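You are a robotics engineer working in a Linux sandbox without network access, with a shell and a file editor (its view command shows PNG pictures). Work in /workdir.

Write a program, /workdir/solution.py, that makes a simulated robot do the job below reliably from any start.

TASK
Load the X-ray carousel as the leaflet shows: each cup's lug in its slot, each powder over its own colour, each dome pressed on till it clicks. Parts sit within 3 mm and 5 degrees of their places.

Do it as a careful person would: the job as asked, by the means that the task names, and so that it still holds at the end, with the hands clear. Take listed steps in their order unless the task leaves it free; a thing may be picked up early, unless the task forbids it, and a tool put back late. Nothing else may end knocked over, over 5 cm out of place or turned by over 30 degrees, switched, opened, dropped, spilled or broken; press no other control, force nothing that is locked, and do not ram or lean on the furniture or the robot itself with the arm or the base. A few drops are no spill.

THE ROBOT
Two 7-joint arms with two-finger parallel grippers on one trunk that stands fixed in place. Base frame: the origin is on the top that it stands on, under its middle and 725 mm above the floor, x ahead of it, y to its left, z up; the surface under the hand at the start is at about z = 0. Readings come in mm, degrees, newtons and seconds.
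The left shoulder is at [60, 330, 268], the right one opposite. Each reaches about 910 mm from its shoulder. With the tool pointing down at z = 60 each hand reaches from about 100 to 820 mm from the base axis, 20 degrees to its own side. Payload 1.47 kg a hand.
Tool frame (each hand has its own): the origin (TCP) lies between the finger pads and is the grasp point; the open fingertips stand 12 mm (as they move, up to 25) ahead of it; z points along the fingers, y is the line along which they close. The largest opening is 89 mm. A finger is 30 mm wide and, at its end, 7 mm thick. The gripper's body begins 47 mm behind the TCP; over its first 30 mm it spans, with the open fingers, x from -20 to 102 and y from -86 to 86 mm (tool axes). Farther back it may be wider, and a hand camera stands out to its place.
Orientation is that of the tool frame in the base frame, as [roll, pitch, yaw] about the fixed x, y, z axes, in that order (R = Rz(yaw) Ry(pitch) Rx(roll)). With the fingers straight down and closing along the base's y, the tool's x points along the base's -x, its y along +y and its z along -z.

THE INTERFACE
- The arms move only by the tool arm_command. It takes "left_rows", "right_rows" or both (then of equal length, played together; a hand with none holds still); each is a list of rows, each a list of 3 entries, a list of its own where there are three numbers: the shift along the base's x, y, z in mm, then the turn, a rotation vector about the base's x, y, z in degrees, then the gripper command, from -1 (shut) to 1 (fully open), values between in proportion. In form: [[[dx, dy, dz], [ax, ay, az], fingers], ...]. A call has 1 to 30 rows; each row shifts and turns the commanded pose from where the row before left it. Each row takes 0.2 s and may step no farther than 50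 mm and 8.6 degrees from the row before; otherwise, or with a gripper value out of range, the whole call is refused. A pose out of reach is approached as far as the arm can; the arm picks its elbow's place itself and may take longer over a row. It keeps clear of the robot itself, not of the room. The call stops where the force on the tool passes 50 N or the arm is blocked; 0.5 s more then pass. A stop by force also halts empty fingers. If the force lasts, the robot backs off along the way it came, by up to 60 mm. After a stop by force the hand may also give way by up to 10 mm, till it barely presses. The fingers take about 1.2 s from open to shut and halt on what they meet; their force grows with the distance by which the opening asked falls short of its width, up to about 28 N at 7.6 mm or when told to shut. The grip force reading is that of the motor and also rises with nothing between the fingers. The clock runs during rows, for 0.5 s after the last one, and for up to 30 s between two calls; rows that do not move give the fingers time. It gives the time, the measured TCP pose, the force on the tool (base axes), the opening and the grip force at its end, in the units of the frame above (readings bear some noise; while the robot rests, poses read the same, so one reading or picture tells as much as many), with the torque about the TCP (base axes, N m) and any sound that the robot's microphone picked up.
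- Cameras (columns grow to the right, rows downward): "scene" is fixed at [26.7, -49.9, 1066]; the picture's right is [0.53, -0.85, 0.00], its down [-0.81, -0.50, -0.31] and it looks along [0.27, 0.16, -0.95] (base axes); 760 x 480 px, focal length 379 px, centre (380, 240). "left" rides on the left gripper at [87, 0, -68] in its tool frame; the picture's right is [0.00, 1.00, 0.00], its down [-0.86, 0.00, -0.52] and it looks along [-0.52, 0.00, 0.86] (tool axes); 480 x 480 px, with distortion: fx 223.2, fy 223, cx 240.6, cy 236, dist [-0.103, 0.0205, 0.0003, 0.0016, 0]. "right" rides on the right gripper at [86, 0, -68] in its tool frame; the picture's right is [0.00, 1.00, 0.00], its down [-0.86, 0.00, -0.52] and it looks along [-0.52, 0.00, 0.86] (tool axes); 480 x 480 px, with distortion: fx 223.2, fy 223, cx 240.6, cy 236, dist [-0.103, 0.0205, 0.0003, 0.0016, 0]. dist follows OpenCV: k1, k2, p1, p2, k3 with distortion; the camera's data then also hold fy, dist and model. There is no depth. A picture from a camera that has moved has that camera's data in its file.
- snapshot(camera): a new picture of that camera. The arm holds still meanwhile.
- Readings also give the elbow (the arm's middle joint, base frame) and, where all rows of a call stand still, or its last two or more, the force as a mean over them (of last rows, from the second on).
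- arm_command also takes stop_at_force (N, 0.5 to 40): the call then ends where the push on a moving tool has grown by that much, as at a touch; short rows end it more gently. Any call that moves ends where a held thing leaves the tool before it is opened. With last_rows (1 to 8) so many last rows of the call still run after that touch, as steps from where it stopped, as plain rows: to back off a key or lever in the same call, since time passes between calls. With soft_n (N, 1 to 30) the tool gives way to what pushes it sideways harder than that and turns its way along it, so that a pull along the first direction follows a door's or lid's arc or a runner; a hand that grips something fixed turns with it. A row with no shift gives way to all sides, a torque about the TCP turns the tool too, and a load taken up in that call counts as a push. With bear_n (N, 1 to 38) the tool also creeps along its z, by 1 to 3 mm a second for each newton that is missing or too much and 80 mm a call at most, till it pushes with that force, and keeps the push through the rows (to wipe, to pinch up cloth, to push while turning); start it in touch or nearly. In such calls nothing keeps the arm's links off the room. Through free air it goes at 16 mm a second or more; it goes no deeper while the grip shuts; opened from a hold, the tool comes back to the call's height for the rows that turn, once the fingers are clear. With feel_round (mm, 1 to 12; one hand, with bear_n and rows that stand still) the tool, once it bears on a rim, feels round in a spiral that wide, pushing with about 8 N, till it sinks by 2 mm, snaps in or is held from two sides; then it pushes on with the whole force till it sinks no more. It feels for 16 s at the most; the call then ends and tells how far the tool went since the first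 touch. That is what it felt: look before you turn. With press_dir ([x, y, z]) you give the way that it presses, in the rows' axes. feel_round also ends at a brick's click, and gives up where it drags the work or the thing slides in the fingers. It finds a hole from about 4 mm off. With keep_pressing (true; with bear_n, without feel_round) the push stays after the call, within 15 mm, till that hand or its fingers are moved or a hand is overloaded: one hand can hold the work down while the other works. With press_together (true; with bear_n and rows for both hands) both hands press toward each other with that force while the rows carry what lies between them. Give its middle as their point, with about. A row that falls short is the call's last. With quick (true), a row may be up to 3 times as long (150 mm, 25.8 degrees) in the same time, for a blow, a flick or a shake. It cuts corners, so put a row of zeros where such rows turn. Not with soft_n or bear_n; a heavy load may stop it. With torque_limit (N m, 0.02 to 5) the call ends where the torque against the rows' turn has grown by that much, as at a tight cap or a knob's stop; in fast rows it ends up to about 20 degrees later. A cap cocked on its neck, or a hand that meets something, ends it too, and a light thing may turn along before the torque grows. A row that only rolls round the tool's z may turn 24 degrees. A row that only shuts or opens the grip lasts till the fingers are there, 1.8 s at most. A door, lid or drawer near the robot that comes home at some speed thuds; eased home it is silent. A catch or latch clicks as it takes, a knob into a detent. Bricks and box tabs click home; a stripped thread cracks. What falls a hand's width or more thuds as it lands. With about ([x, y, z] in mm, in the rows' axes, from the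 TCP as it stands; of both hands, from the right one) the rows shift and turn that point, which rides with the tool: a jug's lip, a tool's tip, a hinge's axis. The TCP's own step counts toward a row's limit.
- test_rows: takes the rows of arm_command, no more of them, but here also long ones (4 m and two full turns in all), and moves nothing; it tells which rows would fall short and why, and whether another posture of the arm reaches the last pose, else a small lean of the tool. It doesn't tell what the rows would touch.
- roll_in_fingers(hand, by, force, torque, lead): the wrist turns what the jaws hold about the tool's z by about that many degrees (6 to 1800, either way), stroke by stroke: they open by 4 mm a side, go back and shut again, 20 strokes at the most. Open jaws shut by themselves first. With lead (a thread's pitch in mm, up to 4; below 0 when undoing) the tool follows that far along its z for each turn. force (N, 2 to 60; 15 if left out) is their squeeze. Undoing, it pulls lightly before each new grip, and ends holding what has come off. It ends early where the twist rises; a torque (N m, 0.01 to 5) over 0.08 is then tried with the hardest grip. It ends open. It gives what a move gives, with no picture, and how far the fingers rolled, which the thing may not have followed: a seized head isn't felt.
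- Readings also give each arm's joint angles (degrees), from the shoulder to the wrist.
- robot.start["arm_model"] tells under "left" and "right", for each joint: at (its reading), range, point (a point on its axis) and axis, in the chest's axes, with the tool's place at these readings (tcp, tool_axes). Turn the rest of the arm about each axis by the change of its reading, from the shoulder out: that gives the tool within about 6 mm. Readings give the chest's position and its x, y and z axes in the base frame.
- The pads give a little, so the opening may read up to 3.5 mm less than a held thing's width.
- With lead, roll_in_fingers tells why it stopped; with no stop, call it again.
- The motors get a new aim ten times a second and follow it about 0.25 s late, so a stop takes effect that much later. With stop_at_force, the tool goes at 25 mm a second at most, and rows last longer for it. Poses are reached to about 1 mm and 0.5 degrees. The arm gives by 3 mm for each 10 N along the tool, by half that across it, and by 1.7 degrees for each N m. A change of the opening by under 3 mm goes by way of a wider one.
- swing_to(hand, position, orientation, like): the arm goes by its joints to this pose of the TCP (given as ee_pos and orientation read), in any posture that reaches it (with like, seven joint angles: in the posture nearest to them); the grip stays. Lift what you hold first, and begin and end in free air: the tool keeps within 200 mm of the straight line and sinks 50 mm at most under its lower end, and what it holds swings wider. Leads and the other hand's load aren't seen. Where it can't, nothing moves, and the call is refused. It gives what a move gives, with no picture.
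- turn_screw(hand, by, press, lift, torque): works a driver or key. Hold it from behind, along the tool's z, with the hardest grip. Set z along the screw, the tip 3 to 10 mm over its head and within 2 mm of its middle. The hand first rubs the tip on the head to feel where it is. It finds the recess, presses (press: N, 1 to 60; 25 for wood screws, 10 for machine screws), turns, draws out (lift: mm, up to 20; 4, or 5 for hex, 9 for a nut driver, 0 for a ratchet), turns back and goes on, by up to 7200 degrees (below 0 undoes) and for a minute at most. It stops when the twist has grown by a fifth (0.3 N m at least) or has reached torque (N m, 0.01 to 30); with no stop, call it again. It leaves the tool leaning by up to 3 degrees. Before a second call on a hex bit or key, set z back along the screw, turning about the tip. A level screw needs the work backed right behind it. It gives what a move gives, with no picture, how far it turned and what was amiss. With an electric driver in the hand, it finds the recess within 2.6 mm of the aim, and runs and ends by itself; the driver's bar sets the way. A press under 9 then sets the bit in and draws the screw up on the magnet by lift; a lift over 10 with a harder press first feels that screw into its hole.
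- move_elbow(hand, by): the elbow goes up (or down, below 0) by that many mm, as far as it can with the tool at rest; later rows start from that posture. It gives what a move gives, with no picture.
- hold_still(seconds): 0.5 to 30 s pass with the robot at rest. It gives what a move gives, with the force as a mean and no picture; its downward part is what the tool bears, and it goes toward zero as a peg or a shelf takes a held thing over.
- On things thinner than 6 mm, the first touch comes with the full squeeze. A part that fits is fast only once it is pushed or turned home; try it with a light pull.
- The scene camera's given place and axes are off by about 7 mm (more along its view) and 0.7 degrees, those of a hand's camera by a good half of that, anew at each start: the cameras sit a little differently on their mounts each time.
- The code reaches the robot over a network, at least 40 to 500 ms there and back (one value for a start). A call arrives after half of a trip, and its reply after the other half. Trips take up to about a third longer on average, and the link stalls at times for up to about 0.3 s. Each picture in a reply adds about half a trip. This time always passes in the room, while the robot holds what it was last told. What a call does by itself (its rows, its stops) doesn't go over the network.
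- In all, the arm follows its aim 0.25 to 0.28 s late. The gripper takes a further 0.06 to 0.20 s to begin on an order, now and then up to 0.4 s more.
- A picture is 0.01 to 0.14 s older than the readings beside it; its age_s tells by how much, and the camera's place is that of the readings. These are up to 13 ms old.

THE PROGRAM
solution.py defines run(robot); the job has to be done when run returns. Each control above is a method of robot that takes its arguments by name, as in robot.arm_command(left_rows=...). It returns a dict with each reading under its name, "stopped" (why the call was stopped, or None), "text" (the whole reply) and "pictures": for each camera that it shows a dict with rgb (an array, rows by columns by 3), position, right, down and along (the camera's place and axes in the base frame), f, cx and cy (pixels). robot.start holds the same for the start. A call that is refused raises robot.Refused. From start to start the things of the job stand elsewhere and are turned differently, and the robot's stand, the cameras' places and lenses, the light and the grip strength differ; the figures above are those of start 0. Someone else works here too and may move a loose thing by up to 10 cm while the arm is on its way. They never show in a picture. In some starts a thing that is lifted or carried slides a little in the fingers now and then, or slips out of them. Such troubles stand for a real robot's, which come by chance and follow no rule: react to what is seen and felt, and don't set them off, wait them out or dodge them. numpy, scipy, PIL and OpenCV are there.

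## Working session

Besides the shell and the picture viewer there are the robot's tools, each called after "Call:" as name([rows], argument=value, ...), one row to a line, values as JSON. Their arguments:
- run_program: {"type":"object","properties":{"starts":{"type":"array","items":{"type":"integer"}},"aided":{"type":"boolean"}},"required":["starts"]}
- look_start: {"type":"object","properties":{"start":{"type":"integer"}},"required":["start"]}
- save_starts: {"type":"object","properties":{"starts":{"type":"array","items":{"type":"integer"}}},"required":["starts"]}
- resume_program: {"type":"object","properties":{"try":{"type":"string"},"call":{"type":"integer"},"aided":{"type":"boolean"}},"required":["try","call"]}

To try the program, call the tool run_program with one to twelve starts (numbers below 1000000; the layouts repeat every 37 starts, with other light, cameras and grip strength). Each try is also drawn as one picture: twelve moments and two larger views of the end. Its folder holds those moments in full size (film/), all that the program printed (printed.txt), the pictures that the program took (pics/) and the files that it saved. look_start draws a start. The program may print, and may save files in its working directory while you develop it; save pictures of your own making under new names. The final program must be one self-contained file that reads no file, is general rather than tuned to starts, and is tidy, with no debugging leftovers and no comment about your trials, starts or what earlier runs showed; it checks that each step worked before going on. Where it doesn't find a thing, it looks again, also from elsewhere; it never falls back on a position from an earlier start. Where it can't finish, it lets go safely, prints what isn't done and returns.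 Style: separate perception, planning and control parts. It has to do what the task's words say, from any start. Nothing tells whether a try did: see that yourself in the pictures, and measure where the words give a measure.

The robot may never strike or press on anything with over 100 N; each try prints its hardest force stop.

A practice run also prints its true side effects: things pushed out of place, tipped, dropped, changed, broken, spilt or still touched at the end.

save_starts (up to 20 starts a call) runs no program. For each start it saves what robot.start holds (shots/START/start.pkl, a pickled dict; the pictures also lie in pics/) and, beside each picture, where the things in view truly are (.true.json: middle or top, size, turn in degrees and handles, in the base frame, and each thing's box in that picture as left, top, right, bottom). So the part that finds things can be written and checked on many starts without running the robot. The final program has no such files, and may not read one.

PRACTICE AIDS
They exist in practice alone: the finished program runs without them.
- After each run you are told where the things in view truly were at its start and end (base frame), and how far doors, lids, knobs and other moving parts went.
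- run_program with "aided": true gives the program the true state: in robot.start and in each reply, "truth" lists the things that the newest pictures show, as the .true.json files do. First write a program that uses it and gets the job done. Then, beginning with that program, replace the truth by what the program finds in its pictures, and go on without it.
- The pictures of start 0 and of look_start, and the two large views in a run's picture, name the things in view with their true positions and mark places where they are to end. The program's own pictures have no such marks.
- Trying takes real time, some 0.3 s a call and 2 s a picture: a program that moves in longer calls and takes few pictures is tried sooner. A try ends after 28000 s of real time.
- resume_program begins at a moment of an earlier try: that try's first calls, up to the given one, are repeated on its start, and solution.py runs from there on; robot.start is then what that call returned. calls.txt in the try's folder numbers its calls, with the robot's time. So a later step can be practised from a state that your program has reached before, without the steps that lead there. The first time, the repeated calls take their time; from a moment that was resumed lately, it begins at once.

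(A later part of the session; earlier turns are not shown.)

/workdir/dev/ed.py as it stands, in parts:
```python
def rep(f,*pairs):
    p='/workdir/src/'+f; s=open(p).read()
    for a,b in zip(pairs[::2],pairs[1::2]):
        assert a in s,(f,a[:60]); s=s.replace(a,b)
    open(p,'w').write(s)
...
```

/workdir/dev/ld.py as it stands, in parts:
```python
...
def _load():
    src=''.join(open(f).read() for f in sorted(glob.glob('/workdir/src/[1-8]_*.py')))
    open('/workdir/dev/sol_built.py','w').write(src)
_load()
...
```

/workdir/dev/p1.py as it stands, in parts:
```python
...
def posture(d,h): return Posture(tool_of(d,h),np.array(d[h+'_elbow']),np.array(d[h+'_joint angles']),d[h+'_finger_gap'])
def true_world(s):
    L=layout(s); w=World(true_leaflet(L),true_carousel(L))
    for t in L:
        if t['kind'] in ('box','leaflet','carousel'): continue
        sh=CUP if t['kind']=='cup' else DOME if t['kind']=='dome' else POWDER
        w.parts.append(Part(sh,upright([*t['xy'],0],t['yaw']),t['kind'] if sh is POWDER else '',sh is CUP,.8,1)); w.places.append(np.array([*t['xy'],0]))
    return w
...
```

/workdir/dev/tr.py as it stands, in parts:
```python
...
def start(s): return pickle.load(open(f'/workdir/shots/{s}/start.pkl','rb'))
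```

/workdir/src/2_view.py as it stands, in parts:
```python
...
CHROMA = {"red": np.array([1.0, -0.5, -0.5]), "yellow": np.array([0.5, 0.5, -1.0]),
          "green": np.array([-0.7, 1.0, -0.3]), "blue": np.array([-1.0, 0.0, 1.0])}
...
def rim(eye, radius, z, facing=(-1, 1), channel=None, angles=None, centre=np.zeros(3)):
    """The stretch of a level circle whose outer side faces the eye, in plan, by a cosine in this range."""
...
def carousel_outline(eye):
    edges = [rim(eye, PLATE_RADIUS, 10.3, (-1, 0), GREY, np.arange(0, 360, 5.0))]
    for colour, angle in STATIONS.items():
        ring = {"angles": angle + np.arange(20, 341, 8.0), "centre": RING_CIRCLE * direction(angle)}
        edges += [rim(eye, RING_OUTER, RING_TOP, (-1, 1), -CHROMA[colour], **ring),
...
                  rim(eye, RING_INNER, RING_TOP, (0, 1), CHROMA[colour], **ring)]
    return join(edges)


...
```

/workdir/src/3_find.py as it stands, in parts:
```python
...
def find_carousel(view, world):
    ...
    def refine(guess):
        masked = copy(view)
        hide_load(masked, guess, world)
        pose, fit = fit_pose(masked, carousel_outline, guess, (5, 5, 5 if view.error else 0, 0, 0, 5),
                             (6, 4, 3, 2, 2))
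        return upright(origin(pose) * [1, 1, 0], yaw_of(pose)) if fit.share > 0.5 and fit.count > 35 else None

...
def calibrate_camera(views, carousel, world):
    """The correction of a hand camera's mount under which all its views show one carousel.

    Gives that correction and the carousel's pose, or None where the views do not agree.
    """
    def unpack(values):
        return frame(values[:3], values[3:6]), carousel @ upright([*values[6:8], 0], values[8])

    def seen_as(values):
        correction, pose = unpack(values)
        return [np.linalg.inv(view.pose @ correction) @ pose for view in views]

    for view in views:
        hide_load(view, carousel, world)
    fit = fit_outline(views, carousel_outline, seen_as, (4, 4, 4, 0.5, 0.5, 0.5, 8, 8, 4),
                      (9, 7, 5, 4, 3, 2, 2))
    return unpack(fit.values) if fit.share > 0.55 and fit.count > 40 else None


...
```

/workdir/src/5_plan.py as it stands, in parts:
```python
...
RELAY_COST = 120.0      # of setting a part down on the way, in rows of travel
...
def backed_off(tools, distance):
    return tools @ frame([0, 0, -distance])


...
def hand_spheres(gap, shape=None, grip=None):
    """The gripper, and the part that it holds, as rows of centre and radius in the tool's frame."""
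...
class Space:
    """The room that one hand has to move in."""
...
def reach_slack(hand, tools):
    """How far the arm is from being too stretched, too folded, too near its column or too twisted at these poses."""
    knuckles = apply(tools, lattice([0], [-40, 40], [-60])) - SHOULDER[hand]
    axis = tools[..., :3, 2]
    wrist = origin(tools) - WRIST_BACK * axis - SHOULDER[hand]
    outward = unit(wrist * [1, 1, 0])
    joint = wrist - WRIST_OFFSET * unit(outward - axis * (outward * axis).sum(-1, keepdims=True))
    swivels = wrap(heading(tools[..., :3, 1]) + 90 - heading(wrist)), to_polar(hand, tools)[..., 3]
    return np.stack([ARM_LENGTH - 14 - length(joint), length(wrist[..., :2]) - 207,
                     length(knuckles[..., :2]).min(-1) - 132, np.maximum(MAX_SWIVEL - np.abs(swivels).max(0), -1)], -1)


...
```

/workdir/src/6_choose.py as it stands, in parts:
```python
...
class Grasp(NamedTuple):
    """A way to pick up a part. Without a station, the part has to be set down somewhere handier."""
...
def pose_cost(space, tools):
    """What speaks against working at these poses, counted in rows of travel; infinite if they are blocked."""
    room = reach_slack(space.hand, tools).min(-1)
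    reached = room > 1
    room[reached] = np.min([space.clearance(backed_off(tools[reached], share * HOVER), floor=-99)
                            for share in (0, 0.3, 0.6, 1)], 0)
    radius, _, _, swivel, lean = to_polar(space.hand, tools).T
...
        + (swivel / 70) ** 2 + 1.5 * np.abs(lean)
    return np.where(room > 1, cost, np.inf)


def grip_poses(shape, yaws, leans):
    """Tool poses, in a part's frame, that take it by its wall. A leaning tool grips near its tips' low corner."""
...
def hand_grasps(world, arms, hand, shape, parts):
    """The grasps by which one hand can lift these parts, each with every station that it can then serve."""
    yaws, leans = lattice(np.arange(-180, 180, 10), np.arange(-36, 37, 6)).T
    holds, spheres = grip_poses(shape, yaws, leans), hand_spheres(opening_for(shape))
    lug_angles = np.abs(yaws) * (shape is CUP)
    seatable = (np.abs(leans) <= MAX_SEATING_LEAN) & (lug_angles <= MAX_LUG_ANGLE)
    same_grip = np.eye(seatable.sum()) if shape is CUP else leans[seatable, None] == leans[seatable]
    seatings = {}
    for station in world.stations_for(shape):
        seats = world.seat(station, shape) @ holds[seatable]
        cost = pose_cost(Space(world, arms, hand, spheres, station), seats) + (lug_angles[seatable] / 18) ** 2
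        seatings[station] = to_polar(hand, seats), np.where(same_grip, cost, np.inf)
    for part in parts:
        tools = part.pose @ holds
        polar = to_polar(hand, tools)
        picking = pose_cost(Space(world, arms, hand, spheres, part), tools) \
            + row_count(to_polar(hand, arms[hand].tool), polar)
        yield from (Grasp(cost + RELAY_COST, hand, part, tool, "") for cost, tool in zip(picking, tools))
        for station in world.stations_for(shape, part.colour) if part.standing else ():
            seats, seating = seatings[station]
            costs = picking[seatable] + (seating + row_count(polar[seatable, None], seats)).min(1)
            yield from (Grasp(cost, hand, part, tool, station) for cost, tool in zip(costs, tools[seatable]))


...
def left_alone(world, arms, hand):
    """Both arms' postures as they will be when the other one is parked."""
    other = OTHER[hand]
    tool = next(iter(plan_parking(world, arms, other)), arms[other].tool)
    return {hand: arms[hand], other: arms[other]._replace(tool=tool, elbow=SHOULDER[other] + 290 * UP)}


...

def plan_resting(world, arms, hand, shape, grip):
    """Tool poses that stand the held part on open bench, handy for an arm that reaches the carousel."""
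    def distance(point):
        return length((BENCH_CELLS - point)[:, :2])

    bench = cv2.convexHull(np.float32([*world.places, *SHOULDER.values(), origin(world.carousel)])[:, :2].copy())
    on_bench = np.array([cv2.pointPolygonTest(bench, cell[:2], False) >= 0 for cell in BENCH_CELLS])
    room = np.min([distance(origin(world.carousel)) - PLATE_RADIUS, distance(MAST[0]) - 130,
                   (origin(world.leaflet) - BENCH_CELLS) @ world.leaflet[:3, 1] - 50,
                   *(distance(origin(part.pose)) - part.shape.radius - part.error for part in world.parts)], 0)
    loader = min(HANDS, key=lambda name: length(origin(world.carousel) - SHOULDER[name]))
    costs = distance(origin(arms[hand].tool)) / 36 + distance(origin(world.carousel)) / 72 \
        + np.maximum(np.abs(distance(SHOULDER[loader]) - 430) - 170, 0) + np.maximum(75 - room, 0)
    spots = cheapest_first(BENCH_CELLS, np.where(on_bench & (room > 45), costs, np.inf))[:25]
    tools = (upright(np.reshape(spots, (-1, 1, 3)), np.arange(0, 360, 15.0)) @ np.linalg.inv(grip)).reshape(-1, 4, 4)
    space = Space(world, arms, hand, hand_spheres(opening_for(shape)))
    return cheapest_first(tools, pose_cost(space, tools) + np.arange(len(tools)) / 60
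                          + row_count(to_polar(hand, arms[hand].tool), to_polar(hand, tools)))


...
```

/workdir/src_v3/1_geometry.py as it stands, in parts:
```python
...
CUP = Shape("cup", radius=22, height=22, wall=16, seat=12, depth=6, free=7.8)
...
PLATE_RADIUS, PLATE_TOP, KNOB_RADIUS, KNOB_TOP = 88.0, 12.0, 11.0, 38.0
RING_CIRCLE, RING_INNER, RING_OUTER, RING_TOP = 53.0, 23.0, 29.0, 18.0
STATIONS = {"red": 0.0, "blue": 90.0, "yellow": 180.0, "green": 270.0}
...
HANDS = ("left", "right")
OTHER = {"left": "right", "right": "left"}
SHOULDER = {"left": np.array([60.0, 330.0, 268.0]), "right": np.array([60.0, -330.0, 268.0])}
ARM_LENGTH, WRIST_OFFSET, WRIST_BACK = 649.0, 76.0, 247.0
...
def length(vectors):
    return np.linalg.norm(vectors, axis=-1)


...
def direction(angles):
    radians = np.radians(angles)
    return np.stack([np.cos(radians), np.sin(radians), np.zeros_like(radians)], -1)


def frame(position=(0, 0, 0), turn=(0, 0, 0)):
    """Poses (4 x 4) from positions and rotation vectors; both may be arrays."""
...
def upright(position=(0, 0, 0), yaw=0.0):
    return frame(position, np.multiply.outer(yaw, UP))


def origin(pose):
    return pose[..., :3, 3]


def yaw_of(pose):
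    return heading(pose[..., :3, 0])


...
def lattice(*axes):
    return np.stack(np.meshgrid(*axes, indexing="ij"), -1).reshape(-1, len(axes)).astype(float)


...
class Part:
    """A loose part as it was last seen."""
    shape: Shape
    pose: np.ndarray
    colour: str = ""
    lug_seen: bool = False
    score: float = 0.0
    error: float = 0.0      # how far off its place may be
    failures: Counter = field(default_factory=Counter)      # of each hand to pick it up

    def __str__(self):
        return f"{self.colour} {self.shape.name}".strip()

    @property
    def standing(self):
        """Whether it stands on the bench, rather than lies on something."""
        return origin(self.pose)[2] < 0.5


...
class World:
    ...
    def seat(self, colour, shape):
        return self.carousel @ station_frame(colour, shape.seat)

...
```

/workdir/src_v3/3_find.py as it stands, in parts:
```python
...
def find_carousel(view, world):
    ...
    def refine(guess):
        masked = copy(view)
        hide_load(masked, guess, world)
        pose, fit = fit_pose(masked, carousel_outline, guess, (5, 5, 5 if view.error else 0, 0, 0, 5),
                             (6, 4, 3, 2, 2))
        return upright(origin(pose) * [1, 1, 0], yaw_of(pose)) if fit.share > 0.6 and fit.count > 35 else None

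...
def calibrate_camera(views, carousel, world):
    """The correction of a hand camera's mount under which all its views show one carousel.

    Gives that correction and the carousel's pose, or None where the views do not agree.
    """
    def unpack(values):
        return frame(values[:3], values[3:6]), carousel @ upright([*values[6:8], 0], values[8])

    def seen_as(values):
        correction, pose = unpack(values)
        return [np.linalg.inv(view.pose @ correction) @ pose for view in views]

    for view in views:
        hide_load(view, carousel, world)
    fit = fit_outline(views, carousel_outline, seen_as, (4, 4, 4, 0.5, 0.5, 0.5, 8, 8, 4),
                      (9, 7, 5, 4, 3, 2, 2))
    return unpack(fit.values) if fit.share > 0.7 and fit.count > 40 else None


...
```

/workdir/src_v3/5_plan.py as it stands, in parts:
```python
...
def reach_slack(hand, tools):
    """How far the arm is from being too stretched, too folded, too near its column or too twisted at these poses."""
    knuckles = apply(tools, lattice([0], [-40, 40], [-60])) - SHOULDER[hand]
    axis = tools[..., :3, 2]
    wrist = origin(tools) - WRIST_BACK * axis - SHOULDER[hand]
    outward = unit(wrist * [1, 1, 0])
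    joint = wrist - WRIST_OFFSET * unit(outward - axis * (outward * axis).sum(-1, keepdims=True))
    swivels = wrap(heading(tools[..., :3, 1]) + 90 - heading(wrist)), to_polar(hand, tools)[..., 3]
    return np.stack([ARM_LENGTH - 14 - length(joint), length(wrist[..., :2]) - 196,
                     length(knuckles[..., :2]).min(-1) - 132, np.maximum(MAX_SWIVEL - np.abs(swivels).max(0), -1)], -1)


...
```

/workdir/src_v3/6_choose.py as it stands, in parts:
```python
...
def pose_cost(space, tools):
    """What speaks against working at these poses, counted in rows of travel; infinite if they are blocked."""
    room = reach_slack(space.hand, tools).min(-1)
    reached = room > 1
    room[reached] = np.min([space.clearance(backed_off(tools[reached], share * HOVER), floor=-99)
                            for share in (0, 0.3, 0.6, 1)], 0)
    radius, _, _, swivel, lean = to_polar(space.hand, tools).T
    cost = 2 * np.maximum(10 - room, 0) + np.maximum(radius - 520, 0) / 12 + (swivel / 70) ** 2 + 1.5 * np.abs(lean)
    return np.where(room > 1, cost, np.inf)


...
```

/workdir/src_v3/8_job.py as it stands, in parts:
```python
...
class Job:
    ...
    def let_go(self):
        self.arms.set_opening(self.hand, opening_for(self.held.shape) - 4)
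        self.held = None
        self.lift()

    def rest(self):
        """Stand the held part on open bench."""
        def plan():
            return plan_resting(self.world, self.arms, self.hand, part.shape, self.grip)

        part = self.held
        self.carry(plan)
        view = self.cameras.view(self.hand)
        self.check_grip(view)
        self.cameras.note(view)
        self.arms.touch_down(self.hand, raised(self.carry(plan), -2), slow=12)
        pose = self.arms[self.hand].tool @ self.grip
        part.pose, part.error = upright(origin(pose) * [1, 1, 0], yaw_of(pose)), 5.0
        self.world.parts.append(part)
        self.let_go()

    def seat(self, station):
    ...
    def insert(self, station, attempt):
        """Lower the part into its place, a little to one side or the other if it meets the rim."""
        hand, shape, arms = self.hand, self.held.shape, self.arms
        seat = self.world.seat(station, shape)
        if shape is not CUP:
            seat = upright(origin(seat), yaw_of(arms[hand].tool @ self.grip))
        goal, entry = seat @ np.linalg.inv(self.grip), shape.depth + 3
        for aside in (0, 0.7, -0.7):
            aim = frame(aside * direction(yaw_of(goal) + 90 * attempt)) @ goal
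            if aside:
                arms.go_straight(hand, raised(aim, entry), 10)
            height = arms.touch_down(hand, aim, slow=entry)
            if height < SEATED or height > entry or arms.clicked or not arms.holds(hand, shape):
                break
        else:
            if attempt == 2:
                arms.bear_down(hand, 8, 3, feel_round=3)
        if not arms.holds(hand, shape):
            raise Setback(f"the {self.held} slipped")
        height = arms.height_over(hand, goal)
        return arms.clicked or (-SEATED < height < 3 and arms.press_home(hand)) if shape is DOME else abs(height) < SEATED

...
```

```bash
cd /workdir && cp -r src src_v3 && cat > dev/x.py <<'EOF'
import sys; sys.path.insert(0,'/workdir/dev')
from ed import *
rep('2_view.py',
"""        edges += [rim(eye, RING_OUTER, RING_TOP, (-1, 1), -CHROMA[colour], **ring),
""",
"""        edges += [rim(eye, RING_OUTER, RING_TOP, (-1, 1), -CHROMA[colour], **ring),
                  rim(eye, RING_OUTER, PLATE_TOP, (0.3, 1), -CHROMA[colour], **ring),
""")
rep('3_find.py', 'fit.share > 0.6 and fit.count > 35', 'fit.share > 0.5 and fit.count > 35',
 'fit.share > 0.7 and fit.count > 40', 'fit.share > 0.55 and fit.count > 40')
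rep('5_plan.py', 'length(wrist[..., :2]) - 196', 'length(wrist[..., :2]) - 207')
rep('6_choose.py',
"""    cost = 2 * np.maximum(10 - room, 0) + np.maximum(radius - 520, 0) / 12 + (swivel / 70) ** 2 + 1.5 * np.abs(lean)
""",
"""    apart = length((origin(backed_off(tools, WRIST_BACK)) - SHOULDER[OTHER[space.hand]])[:, :2])
    cost = 2 * np.maximum(10 - room, 0) + np.maximum(radius - 520, 0) / 12 + np.maximum(300 - apart, 0) / 2 \\
        + (swivel / 70) ** 2 + 1.5 * np.abs(lean)
""")
EOF
python3 dev/x.py; grep -n "variant\|def \|B" dev/k12.py | head -30; python3 dev/ins.py 016 v; cat dev/p1.py | head -40
```

```text
15:def outline(top,foot,inner=(0,1)):
16:    def f(eye):
23:VAR={'A':outline((-1,1),(2,2)),'B':outline((-1,1),(.3,1)),'C':outline((-1,0),(0,1)),'D':outline((-1,0),(2,2))}
24:def evaluate(name):
112 328 left green powder l6 [0.1 0.7 3.2] [0.1 -1.3 4.0] [0.2 0.2 0.2] held [-0.   0.5  0.2] y t0 T
112 469 right dome l-0 [0.2 0.8 5.8] [0.1 -1.0 5.5] [-0.2 0.4 4.6] held [ 2.7 -0.1  0.1] y t1 F
112 483 right dome l-0 [-0.2 0.1 4.2] [0.3 0.3 4.2] [-0.5 0.1 3.0] held [ 1.9 -0.1  0.5] y t3 T
114 80 left cup l-0 [0.8 -0.7 5.2] [-0.2 -0.4 6.1] [-0.5 -0.0 0.1] held [ 0.4 -0.1  0.1] y-0 t0 T
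114 144 left cup l-24 [-0.4 -0.1 4.6] [-0.2 -0.4 5.4] [0.2 -0.1 0.0] held [-0.5 -0.3 -0.2] y0 t0 T
114 209 right blue powder l-0 [-0.6 0.5 3.0] [1.2 -0.1 4.7] [-0.4 0.2 -0.1] held [ 2.1 -0.7 -0.1] y t0 T
114 315 right dome l-0 [0.8 0.2 5.4] [-0.5 -0.5 5.0] [-0.3 0.1 1.5] held [2.1 0.  0. ] y t3 T
117 103 left cup l-0 [1.6 0.3 5.3] [-1.1 -0.6 6.1] [0.5 0.1 5.3] held [-1.  -0.2  0.3] y-0 t0 F
119 297 right dome l-0 [-0.1 0.2 3.7] [-0.6 0.7 4.3] [0.9 -0.4 0.5] held [ 0.3 -0.   0. ] y t0 T
119 327 right dome l-0 [0.2 0.2 4.9] [-0.4 -0.1 4.9] [-0.2 -0.1 0.1] held [ 0.8  0.5 -0.4] y t1 T
121 92 right cup l-18 [-0.0 0.6 4.4] [0.0 0.1 4.9] [0.1 0.6 0.3] held [-0.1  0.3  0.3] y-1 t0 T
121 181 left cup l-0 [-0.3 0.7 5.2] [-0.0 -0.5 5.4] [-0.1 0.2 0.4] held [-0.3  0.1  0.4] y1 t1 T
121 353 left dome l-0 [0.8 -0.7 4.1] [-0.4 -0.1 3.4] [0.5 0.4 0.7] held [ 0.5 -0.2  0.2] y t2 T
127 38 left cup l-0 [-0.1 -0.1 4.3] [0.0 0.2 4.5] [0.4 -0.2 2.6] held [-0.2  0.2 -0.4] y2 t0 F
128 77 left cup l-0 [0.8 -0.3 5.1] [-0.5 -0.4 5.6] [0.5 0.3 5.1] held [-0.6  0.2  0.1] y2 t0 F
128 91 left cup l-0 [0.5 -0.4 5.1] [-0.2 0.2 5.8] [-0.0 0.2 5.2] held [-0.5  0.7  0.2] y2 t1 F
128 105 left cup l-0 [0.3 -0.7 5.3] [0.5 0.1 5.4] [-0.4 -0.1 4.7] held [-0.6  0.3 -0.3] y3 t2 T
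131 27 left cup l-0 [0.8 0.1 5.1] [-0.3 0.1 4.0] [0.0 0.0 -0.1] held [-0.2 -0.3 -0.1] y1 t0 T
131 58 left cup l-0 [0.5 0.3 5.4] [0.3 0.6 3.4] [-0.2 -0.3 5.4] held [-0.3 -0.5  0.4] y1 t1 F
131 72 left cup l-0 [-0.4 -0.6 6.2] [-0.1 0.1 3.8] [-0.6 -0.2 4.0] held [-1.2  0.4  1. ] y1 t1 F
131 86 left cup l-0 [0.6 -0.2 5.4] [-0.6 0.4 5.0] [0.5 -0.1 4.7] held [-0.8 -0.4  0.7] y1 t1 T
132 236 right red powder l-0 [-0.0 -1.4 5.1] [0.0 0.9 4.8] [0.1 0.1 0.2] held [2.6 0.1 0.2] y t0 T
132 291 right dome l-0 [-0.3 -0.5 5.0] [0.6 0.9 5.7] [0.1 -0.2 1.3] held [ 1.6 -0.  -0.2] y t1 T
135 58 left cup l-0 [-2.4 -0.7 6.7] [-0.4 1.1 4.7] [0.5 0.3 4.8] held [-0.3  0.  -0.2] y0 t0 F
135 319 left dome l-0 [0.9 1.9 4.8] [0.2 -0.4 4.2] [-0.0 -0.2 0.2] held [-0.7  0.1  0.7] y t0 T
139 341 right dome l-0 [-0.6 -0.5 1.9] [0.6 0.5 2.8] [-0.1 0.1 -2.0] held [ 1.1  0.1 -2.5] y t0 F
139 355 right dome l-0 [0.2 -0.0 2.0] [-0.3 -0.0 1.9] [-0.2 -0.1 1.3] held [ 1.4  0.2 -3.2] y t1 T
[(('cup', 'F'), 7), (('cup', 1), 30), (('cup', 2), 7), (('cup', 3), 7), (('dome', 'F'), 2), (('dome', 1), 24), (('dome', 2), 4), (('dome', 3), 8), (('powder', 1), 31), (('powder', 2), 2), (('powder', 3), 3)]
from ld import *
def posture(d,h): return Posture(tool_of(d,h),np.array(d[h+'_elbow']),np.array(d[h+'_joint angles']),d[h+'_finger_gap'])
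def true_world(s):
    L=layout(s); w=World(true_leaflet(L),true_carousel(L))
    for t in L:
        if t['kind'] in ('box','leaflet','carousel'): continue
        sh=CUP if t['kind']=='cup' else DOME if t['kind']=='dome' else POWDER
        w.parts.append(Part(sh,upright([*t['xy'],0],t['yaw']),t['kind'] if sh is POWDER else '',sh is CUP,.8,1)); w.places.append(np.array([*t['xy'],0]))
    return w
def at(h,tool,gap=58):
    az=heading(origin(tool)-SHOULDER[h]); return Posture(tool,SHOULDER[h]+[0,0,285]-90*direction(az),np.zeros(7),gap)
if __name__=='__main__':
  rng=np.random.default_rng(0)
  for s in range(int(sys.argv[1]),int(sys.argv[2])):
    d=start(s); w=true_world(s); arms={h:posture(d,h) for h in HANDS}; o=f'{s}'; park={}; tp=0;tg=0
    def go(h,goal,sph=None,wo=None):
        global tp
        t0=time.time(); p=plan_path(Space(w,arms,h,hand_spheres(arms[h].gap) if sph is None else sph,wo),arms[h],goal,rng,sph is not None); tp=max(tp,time.time()-t0); arms[h]=at(h,goal); return '' if p is not None else '!PATH'
    for h in HANDS:
        park[h]=plan_parking(w,arms,h)[0]; o+=f" {to_polar(h,park[h])[1]:.0f}"+go(h,park[h])
    busy='left'
    for sh in STACK:
        while w.stations_for(sh):
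            P=[p for p in w.parts if p.shape is sh]
            t0=time.time(); G=plan_grasps(w,arms,[busy,OTHER[busy]],sh,P); tg=max(tg,time.time()-t0)
            if not G:
                if P: o+=f' NOGRASP{[origin(p.pose)[:2].round().tolist() for p in P]}'
                for c in w.stations_for(sh): w.loaded[c]+=1
                break
            g=G[0]; h=g.hand
            if h!=busy: o+=go(busy,plan_parking(w,arms,busy)[0]); busy=h
            o+=" "+h[0]+(f"{to_polar(h,g.tool)[4]:.0f}" if g.station and abs(to_polar(h,g.tool)[4])>1 else "")+go(h,backed_off(g.tool,HOVER)); grip=np.linalg.inv(g.tool)@g.part.pose; w.parts.remove(g.part)
            H=carry_height(sh); arms[h]=at(h,backed_off(g.tool,H/-g.tool[2,2])); sph=hand_spheres(2*sh.radius,sh,grip)
            if g.station:
                T=plan_seating(w,arms,h,g.station,sh,grip)[0]; o+=go(h,frame([0,0,H-sh.seat])@T,sph); w.loaded[g.station]+=1
            else:
                T=plan_resting(w,arms,h,sh,grip)[0]; o+=f"[{sh.name[0]}{origin(g.part.pose)[:2].round().astype(int).tolist()} {to_polar(h,g.tool)[4]:.0f}]".replace(' ','')+go(h,frame([0,0,H])@T,sph); g.part.pose=T@grip; g.part.failures[0]+=.1; w.parts.append(g.part)
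                if g.part.failures[0]>.25: o+='LOOP'; w.parts.remove(g.part)
            arms[h]=at(h,backed_off(T,HOVER))
    print(o,f'{tp:.1f} {tg:.1f}')
```

```bash
cd /workdir && sed -n 15,23p dev/k12.py && cat > dev/x.py <<'EOF'
import sys; sys.path.insert(0,'/workdir/dev')
from ed import *
rep('8_job.py',
"""        for aside in (0, 0.7, -0.7):
            aim = frame(aside * direction(yaw_of(goal) + 90 * attempt)) @ goal
            if aside:
""",
"""        for count, aim in enumerate(plan_feeling(seat, goal, 1 + attempt / 2)):
            if count:
""")
rep('6_choose.py',
"""def plan_resting(""",
'''def plan_feeling(seat, goal, width):
    """Tool poses at which to try a part on its seat: the goal, then a little to each side and turned a little."""
    moves = width * np.array([[0, 0, 0, 0], [0.7, 0.3, 0, 1.3], [-0.7, -0.3, 0, -1.3],
                              [-0.3, 0.7, 0, 2.0], [0.3, -0.7, 0, -2.0]])
    pivot = upright(origin(seat), yaw_of(goal))
    return pivot @ upright(moves[:, :3], moves[:, 3]) @ np.linalg.inv(pivot) @ goal


def plan_resting(''')
EOF
python3 dev/x.py; dev/mk.sh; cd dev; head -20 ld.py; (python3 p1.py 0 19 > a.txt &  python3 p1.py 19 37 > b.txt; wait); cat a.txt b.txt | cut -c1-170
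```

```text
def outline(top,foot,inner=(0,1)):
    def f(eye):
        edges = [rim(eye, PLATE_RADIUS, 10.3, (-1, 0), GREY, np.arange(0, 360, 5.0))]
        for colour, angle in STATIONS.items():
            ring = {"angles": angle + np.arange(20, 341, 8.0), "centre": RING_CIRCLE * direction(angle)}
            edges += [rim(eye, RING_OUTER, RING_TOP, top, -CHROMA[colour], **ring), rim(eye, RING_OUTER, PLATE_TOP, foot, -CHROMA[colour], **ring), rim(eye, RING_INNER, RING_TOP, inner, CHROMA[colour], **ring)]
        return join(edges)
    return f
VAR={'A':outline((-1,1),(2,2)),'B':outline((-1,1),(.3,1)),'C':outline((-1,0),(0,1)),'D':outline((-1,0),(2,2))}
1980 solution.py
import glob,sys,types,time,pickle
from tr import *
def _load():
    src=''.join(open(f).read() for f in sorted(glob.glob('/workdir/src/[1-8]_*.py')))
    open('/workdir/dev/sol_built.py','w').write(src)
_load()
from sol_built import *
import sol_built as S
np.set_printoptions(suppress=True,precision=2,linewidth=200)
def tool_of(d,h):
    T=frame(d[h+'_ee_pos']); T[:3,:3]=Rotation.from_euler('xyz',d[h+'_orientation'],degrees=True).as_matrix(); return T
def start_views(d):
    out={}
    for c,p in d['pictures'].items():
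        v=View(p,camera_pose(p)); hide_stand(v)
        for h in HANDS:
            if h==c: hide_gripper(v,tool_of(d,h),d[h+'_finger_gap'],5)
            else: hide_arm(v,h,np.array(d[h+'_elbow']),tool_of(d,h))
        out[c]=v
    return out
0 60 -20 l l l6 l l6 l l l l l l 0.2 1.4
1 60 -20 l l l l[c[64,221]30] l l l l l l l r r6 0.2 1.5
2 20 -60 l l l-18 l[c[193,296]18] l-18 r r6 r6 r24 r r r l 0.2 1.3
3 40 -50 l l l l-24 r r r r[p[118,-400]36] r r l l r18 0.2 1.5
4 -10 -60 l r r-18 r r r r r r r r 0.2 1.2
5 60 -10 l l l l18 l l l l l l l l 0.2 1.6
6 60 -10 l l l l l l12 l24 l[p[161,326]30] l l l l l12 0.2 1.3
7 -10 -60 l l r r12 r r r r r r r 0.2 1.2
8 20 -60 l l r r[c[102,62]24] r r r r12 r12 r r r r 0.4 1.4
9 -10 -60 l l r r[c[50,-217]24] r r r r r r r r l24 0.2 1.4
10 60 -20 l l l6 l[c[135,426]24] l l l l l6 l l l l6 0.2 1.5
11 60 -20 l l l-12 l[c[73,213]24] l l l l r r l l r24 0.2 1.7
12 -10 -60 l l r6 r-6 r r r r r r r6 r6 0.2 1.2
13 60 0 l l l-6 l l l l l l l l l 0.2 1.5
14 60 -20 l l l l-12 l l l l l l r r24 0.2 1.8
15 60 -20 l l l l l l l l l l l l12 0.3 1.5
16 60 20 l l l l[c[164,292]24] l l l l12 l l l 0.2 1.2
17 60 -20 l l l l18 l l r r18 r r l l-12 0.3 1.3
18 60 10 l l l l[c[817,337]-18] l l l l-6 l6 l l l12 l-12 0.2 1.5
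19 60 -20 l l l l l l l r r r l 0.2 1.6
20 50 -40 l l l-6 l[c[257,379]-6] l-12 l l l r24 r r l r6 0.2 1.4
21 50 -40 l l l-12 l l l l r12 r r r12 l-6 0.4 1.4
22 60 10 l l l l l l6 r r r l l6 l-18 0.2 1.4
23 40 -50 l l l-18 l18 l l r6 r12 r r r l 0.2 1.4
24 60 -10 l l l-6 l[c[49,450]24] l-12 l l l6 l12 l l l12 l6 0.3 1.5
25 60 -10 l l l l l l l l l l24 l24 0.2 1.5
26 10 -60 r r r[c[80,-134]6] r[c[200,50]-0] r[c[200,50]-0]LOOP r-24 r r r18 r12 r r r12 r18 0.7 1.2
27 0 -60 r r r-6 r-18 r r12 r[p[115,-253]36] r r r r-6 r12 0.2 1.3
28 50 -40 l l6 l l6 l l l r r r r l 0.2 1.4
29 60 -10 l l l l-12 l l r l24 l l l l6 0.3 1.4
30 60 10 l l l-12 l24 l12 l l6 l l l6 l12 0.8 1.5
31 10 -60 l l l l18 l r r-6 r6 r r l6 r24 0.2 1.5
32 60 10 l l l l-12 l l l12 l24 l l l l24 0.5 1.4
33 60 -30 l l l l l l l l l l l6 l6 0.2 1.6
34 60 -10 l l l6 l18 l l l12 l l l r l24 0.2 1.6
35 30 -60 l l l l l l r r18 r r l l18 0.3 1.4
36 60 -30 l l l18 l l l24 r6 r r6 l l 0.2 1.6
```

```bash
cd /workdir/dev && cat > p3.py <<'EOF'
from p1 import *
s=26; d=start(s); w=true_world(s); arms={h:posture(d,h) for h in HANDS}
print('carousel',origin(w.carousel),yaw_of(w.carousel),'leaflet',origin(w.leaflet),yaw_of(w.leaflet))
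for p in w.parts: print(p,origin(p.pose)[:2],round(yaw_of(p.pose)))
yaws, leans = lattice(np.arange(-60, 61, 10), np.arange(-24, 25, 6)).T
holds=grip_poses(CUP,yaws,leans)
for st in STATIONS:
  for h in HANDS:
    A=left_alone(w,arms,h)
    seats=w.seat(st,CUP)@holds
    for full in (0,1):
      w.loaded={k:full*(k!=st) for k in STATIONS}
      c=pose_cost(Space(w,A,h,hand_spheres(58),st),seats)
      print(st,h,full,origin(w.seat(st,CUP))[:2],np.isfinite(c).sum(),c.min().round(),yaws[c.argmin()],leans[c.argmin()],reach_slack(h,seats)[reach_slack(h,seats).min(1).argmax()])
EOF
python3 p3.py; grep -h "TEST" /workdir/runs/01[3-6]_*/log.txt | cut -c1-330 | head -8; python3 - <<'EOF'
import pickle
d=pickle.load(open('/workdir/shots/0/start.pkl','rb'))
print([(j['range']) for j in d['arm_model']['left']['joints']] if 'joints' in d['arm_model']['left'] else d['arm_model']['left'])
EOF
```

```text
carousel [ 239. -269.    0.] 146.0 leaflet [ 389.01 -296.68    0.  ] -89.00000000000001
cup [225.9  -73.15] -74
blue powder [ 191. -506.] 156
cup [469.79  92.01] 87
red powder [  59. -712.] 68
cup [104.63 165.31] 155
green powder [ 346. -487.] 70
cup [  80.28 -134.01] -94
yellow powder [  74. -582.] 147
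dome [156. -40.] 79
dome [298. -76.] -8
dome [ 255. -565.] -157
dome [ 275. -444.] -10
red left 0 [ 195.06 -239.36] 38 64.0 40.0 -24.0 [ 93.64 409.22 421.32  77.96]
red left 1 [ 195.06 -239.36] 38 64.0 40.0 -24.0 [ 93.64 409.22 421.32  77.96]
red right 0 [ 195.06 -239.36] 11 37.0 10.0 -18.0 [462.94  33.6   23.08 103.73]
red right 1 [ 195.06 -239.36] 11 37.0 10.0 -18.0 [462.94  33.6   23.08 103.73]
blue left 0 [ 209.36 -312.94] 35 73.0 -40.0 -24.0 [147.18 349.59 499.67 151.53]
blue left 1 [ 209.36 -312.94] 35 73.0 -40.0 -24.0 [147.18 349.59 499.67 151.53]
blue right 0 [ 209.36 -312.94] 3 47.0 0.0 -18.0 [482.05  14.72   5.14  10.74]
blue right 1 [ 209.36 -312.94] 3 47.0 0.0 -18.0 [482.05  14.72   5.14  10.74]
yellow left 0 [ 282.94 -298.64] 71 44.0 40.0 12.0 [140.19 356.6  506.17 150.83]
yellow left 1 [ 282.94 -298.64] 71 44.0 40.0 12.0 [140.19 356.6  506.17 150.83]
yellow right 0 [ 282.94 -298.64] 76 0.0 40.0 0.0 [373.24 121.72 122.6  153.02]
yellow right 1 [ 282.94 -298.64] 76 0.0 40.0 0.0 [373.24 121.72 122.6  153.02]
green left 0 [ 268.64 -225.06] 68 34.0 -40.0 12.0 [117.54 385.98 424.86  89.6 ]
green left 1 [ 268.64 -225.06] 68 34.0 -40.0 12.0 [117.54 385.98 424.86  89.6 ]
green right 0 [ 268.64 -225.06] 80 0.0 -30.0 0.0 [364.87 130.16 131.72 154.31]
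green right 1 [ 268.64 -225.06] 80 0.0 -30.0 0.0 [364.87 130.16 131.72 154.31]
   #371 TEST right hand would fall short: row 21 (row 21: the arm would meet the robot's body; short by 21.0 mm and 0.0 degrees; no clear posture reaches the last pose from here; it does with the tool turned by [-12.0, 7.0, 5.0] degrees about the base axes)
   #375 TEST right hand would fall short: row 2 (row 2: the arm would meet the robot's body; short by 24.0 mm and 0.0 degrees; no clear posture reaches the last pose from here)
   #376 TEST right hand would fall short: row 2 (row 2: the arm would meet the robot's body; short by 18.0 mm and 0.0 degrees; no clear posture reaches the last pose from here; it does with the tool turned by [-12.0, 7.0, 6.0] degrees about the base axes)
   #380 TEST right hand would fall short: row 2 (row 2: the arm would meet the robot's body; short by 9.0 mm and 0.0 degrees; no clear posture reaches the last pose from here; it does with the tool turned by [-12.0, 7.0, 5.0] degrees about the base axes)
   #385 TEST right hand would fall short: row 2 (row 2: the arm would meet the robot's body; short by 26.0 mm and 0.0 degrees; no clear posture reaches the last pose from here)
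   #386 TEST right hand would fall short: row 2 (row 2: the arm would meet the robot's body; short by 19.0 mm and 0.0 degrees; no clear posture reaches the last pose from here; it does with the tool turned by [-12.0, 7.0, 6.0] degrees about the base axes)
   #390 TEST right hand would fall short: row 2 (row 2: the arm would meet the robot's body; short by 8.0 mm and 0.0 degrees; another posture of the arm reaches the last pose)
   #395 TEST right hand would fall short: row 2 (row 2: the arm would meet the robot's body; short by 24.0 mm and 0.0 degrees; no clear posture reaches the last pose from here)
{'at': [-59.28, -23.62, 28.64, 119.72, 11.2, 81.45, 145.61], 'range': [[-175.0, 175.0], [-116.0, 118.0], [-175.0, 175.0], [-3.0, 181.0], [-175.0, 175.0], [-95.0, 178.0], [-175.0, 175.0]], 'point': [[60.0, 330.0, 0.0], [60.0, 330.0, 0.0], [0.0, 229.1, 268.5], [43.2, 252.5, 287.0], [340.6, 437.7, 311.2], [340.6, 437.7, 311.2], [403.3, 480.7, 214.2]], 'axis': [[0.0, 0.0, -1.0], [-0.8596, 0.5109, 0.0], [0.2047, 0.3444, -0.9162], [-0.5301, 0.8259, 0.192], [-0.8161, -0.5584, 0.1488], [-0.5647, 0.8253, 0.0], [0.0, 0.0, 1.0]], 'slides': [False, False, False, False, False, False, False], 'tcp': [403.3, 480.7, 64.4], 'tool_axes': [[-1.0, 0.0001, 0.0], [0.0001, 1.0, 0.0], [0.0, 0.0, -1.0]]}
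```

```bash
cd /workdir && cat > dev/x.py <<'EOF'
import sys; sys.path.insert(0,'/workdir/dev')
from ed import *
rep('1_geometry.py',
"""    failures: Counter""","""    relays: int = 0         # how often it has been set down on the way
    failures: Counter""")
rep('6_choose.py',
"""        yield from (Grasp(cost + RELAY_COST, hand, part, tool, "") for cost, tool in zip(picking, tools))
""",
"""        relaying = picking + RELAY_COST * (1 + part.relays * part.standing)
        yield from (Grasp(cost, hand, part, tool, "") for cost, tool in zip(relaying, tools))
""")
rep('8_job.py',
"""        self.world.parts.append(part)
        self.let_go()
""","""        part.relays += 1
        self.world.parts.append(part)
        self.let_go()
""")
EOF
python3 dev/x.py; sed -i 's/g.part.failures\[0\]+=.1;/g.part.failures[0]+=.1; g.part.relays+=1;/' dev/p1.py; dev/mk.sh; cd dev; python3 p1.py 26 27
```

```text
1983 solution.py
26 10 -60 r r r[c[80,-134]6] r-24 l-6 r r r18 r12 r r r12 r18 1.7 1.4
```

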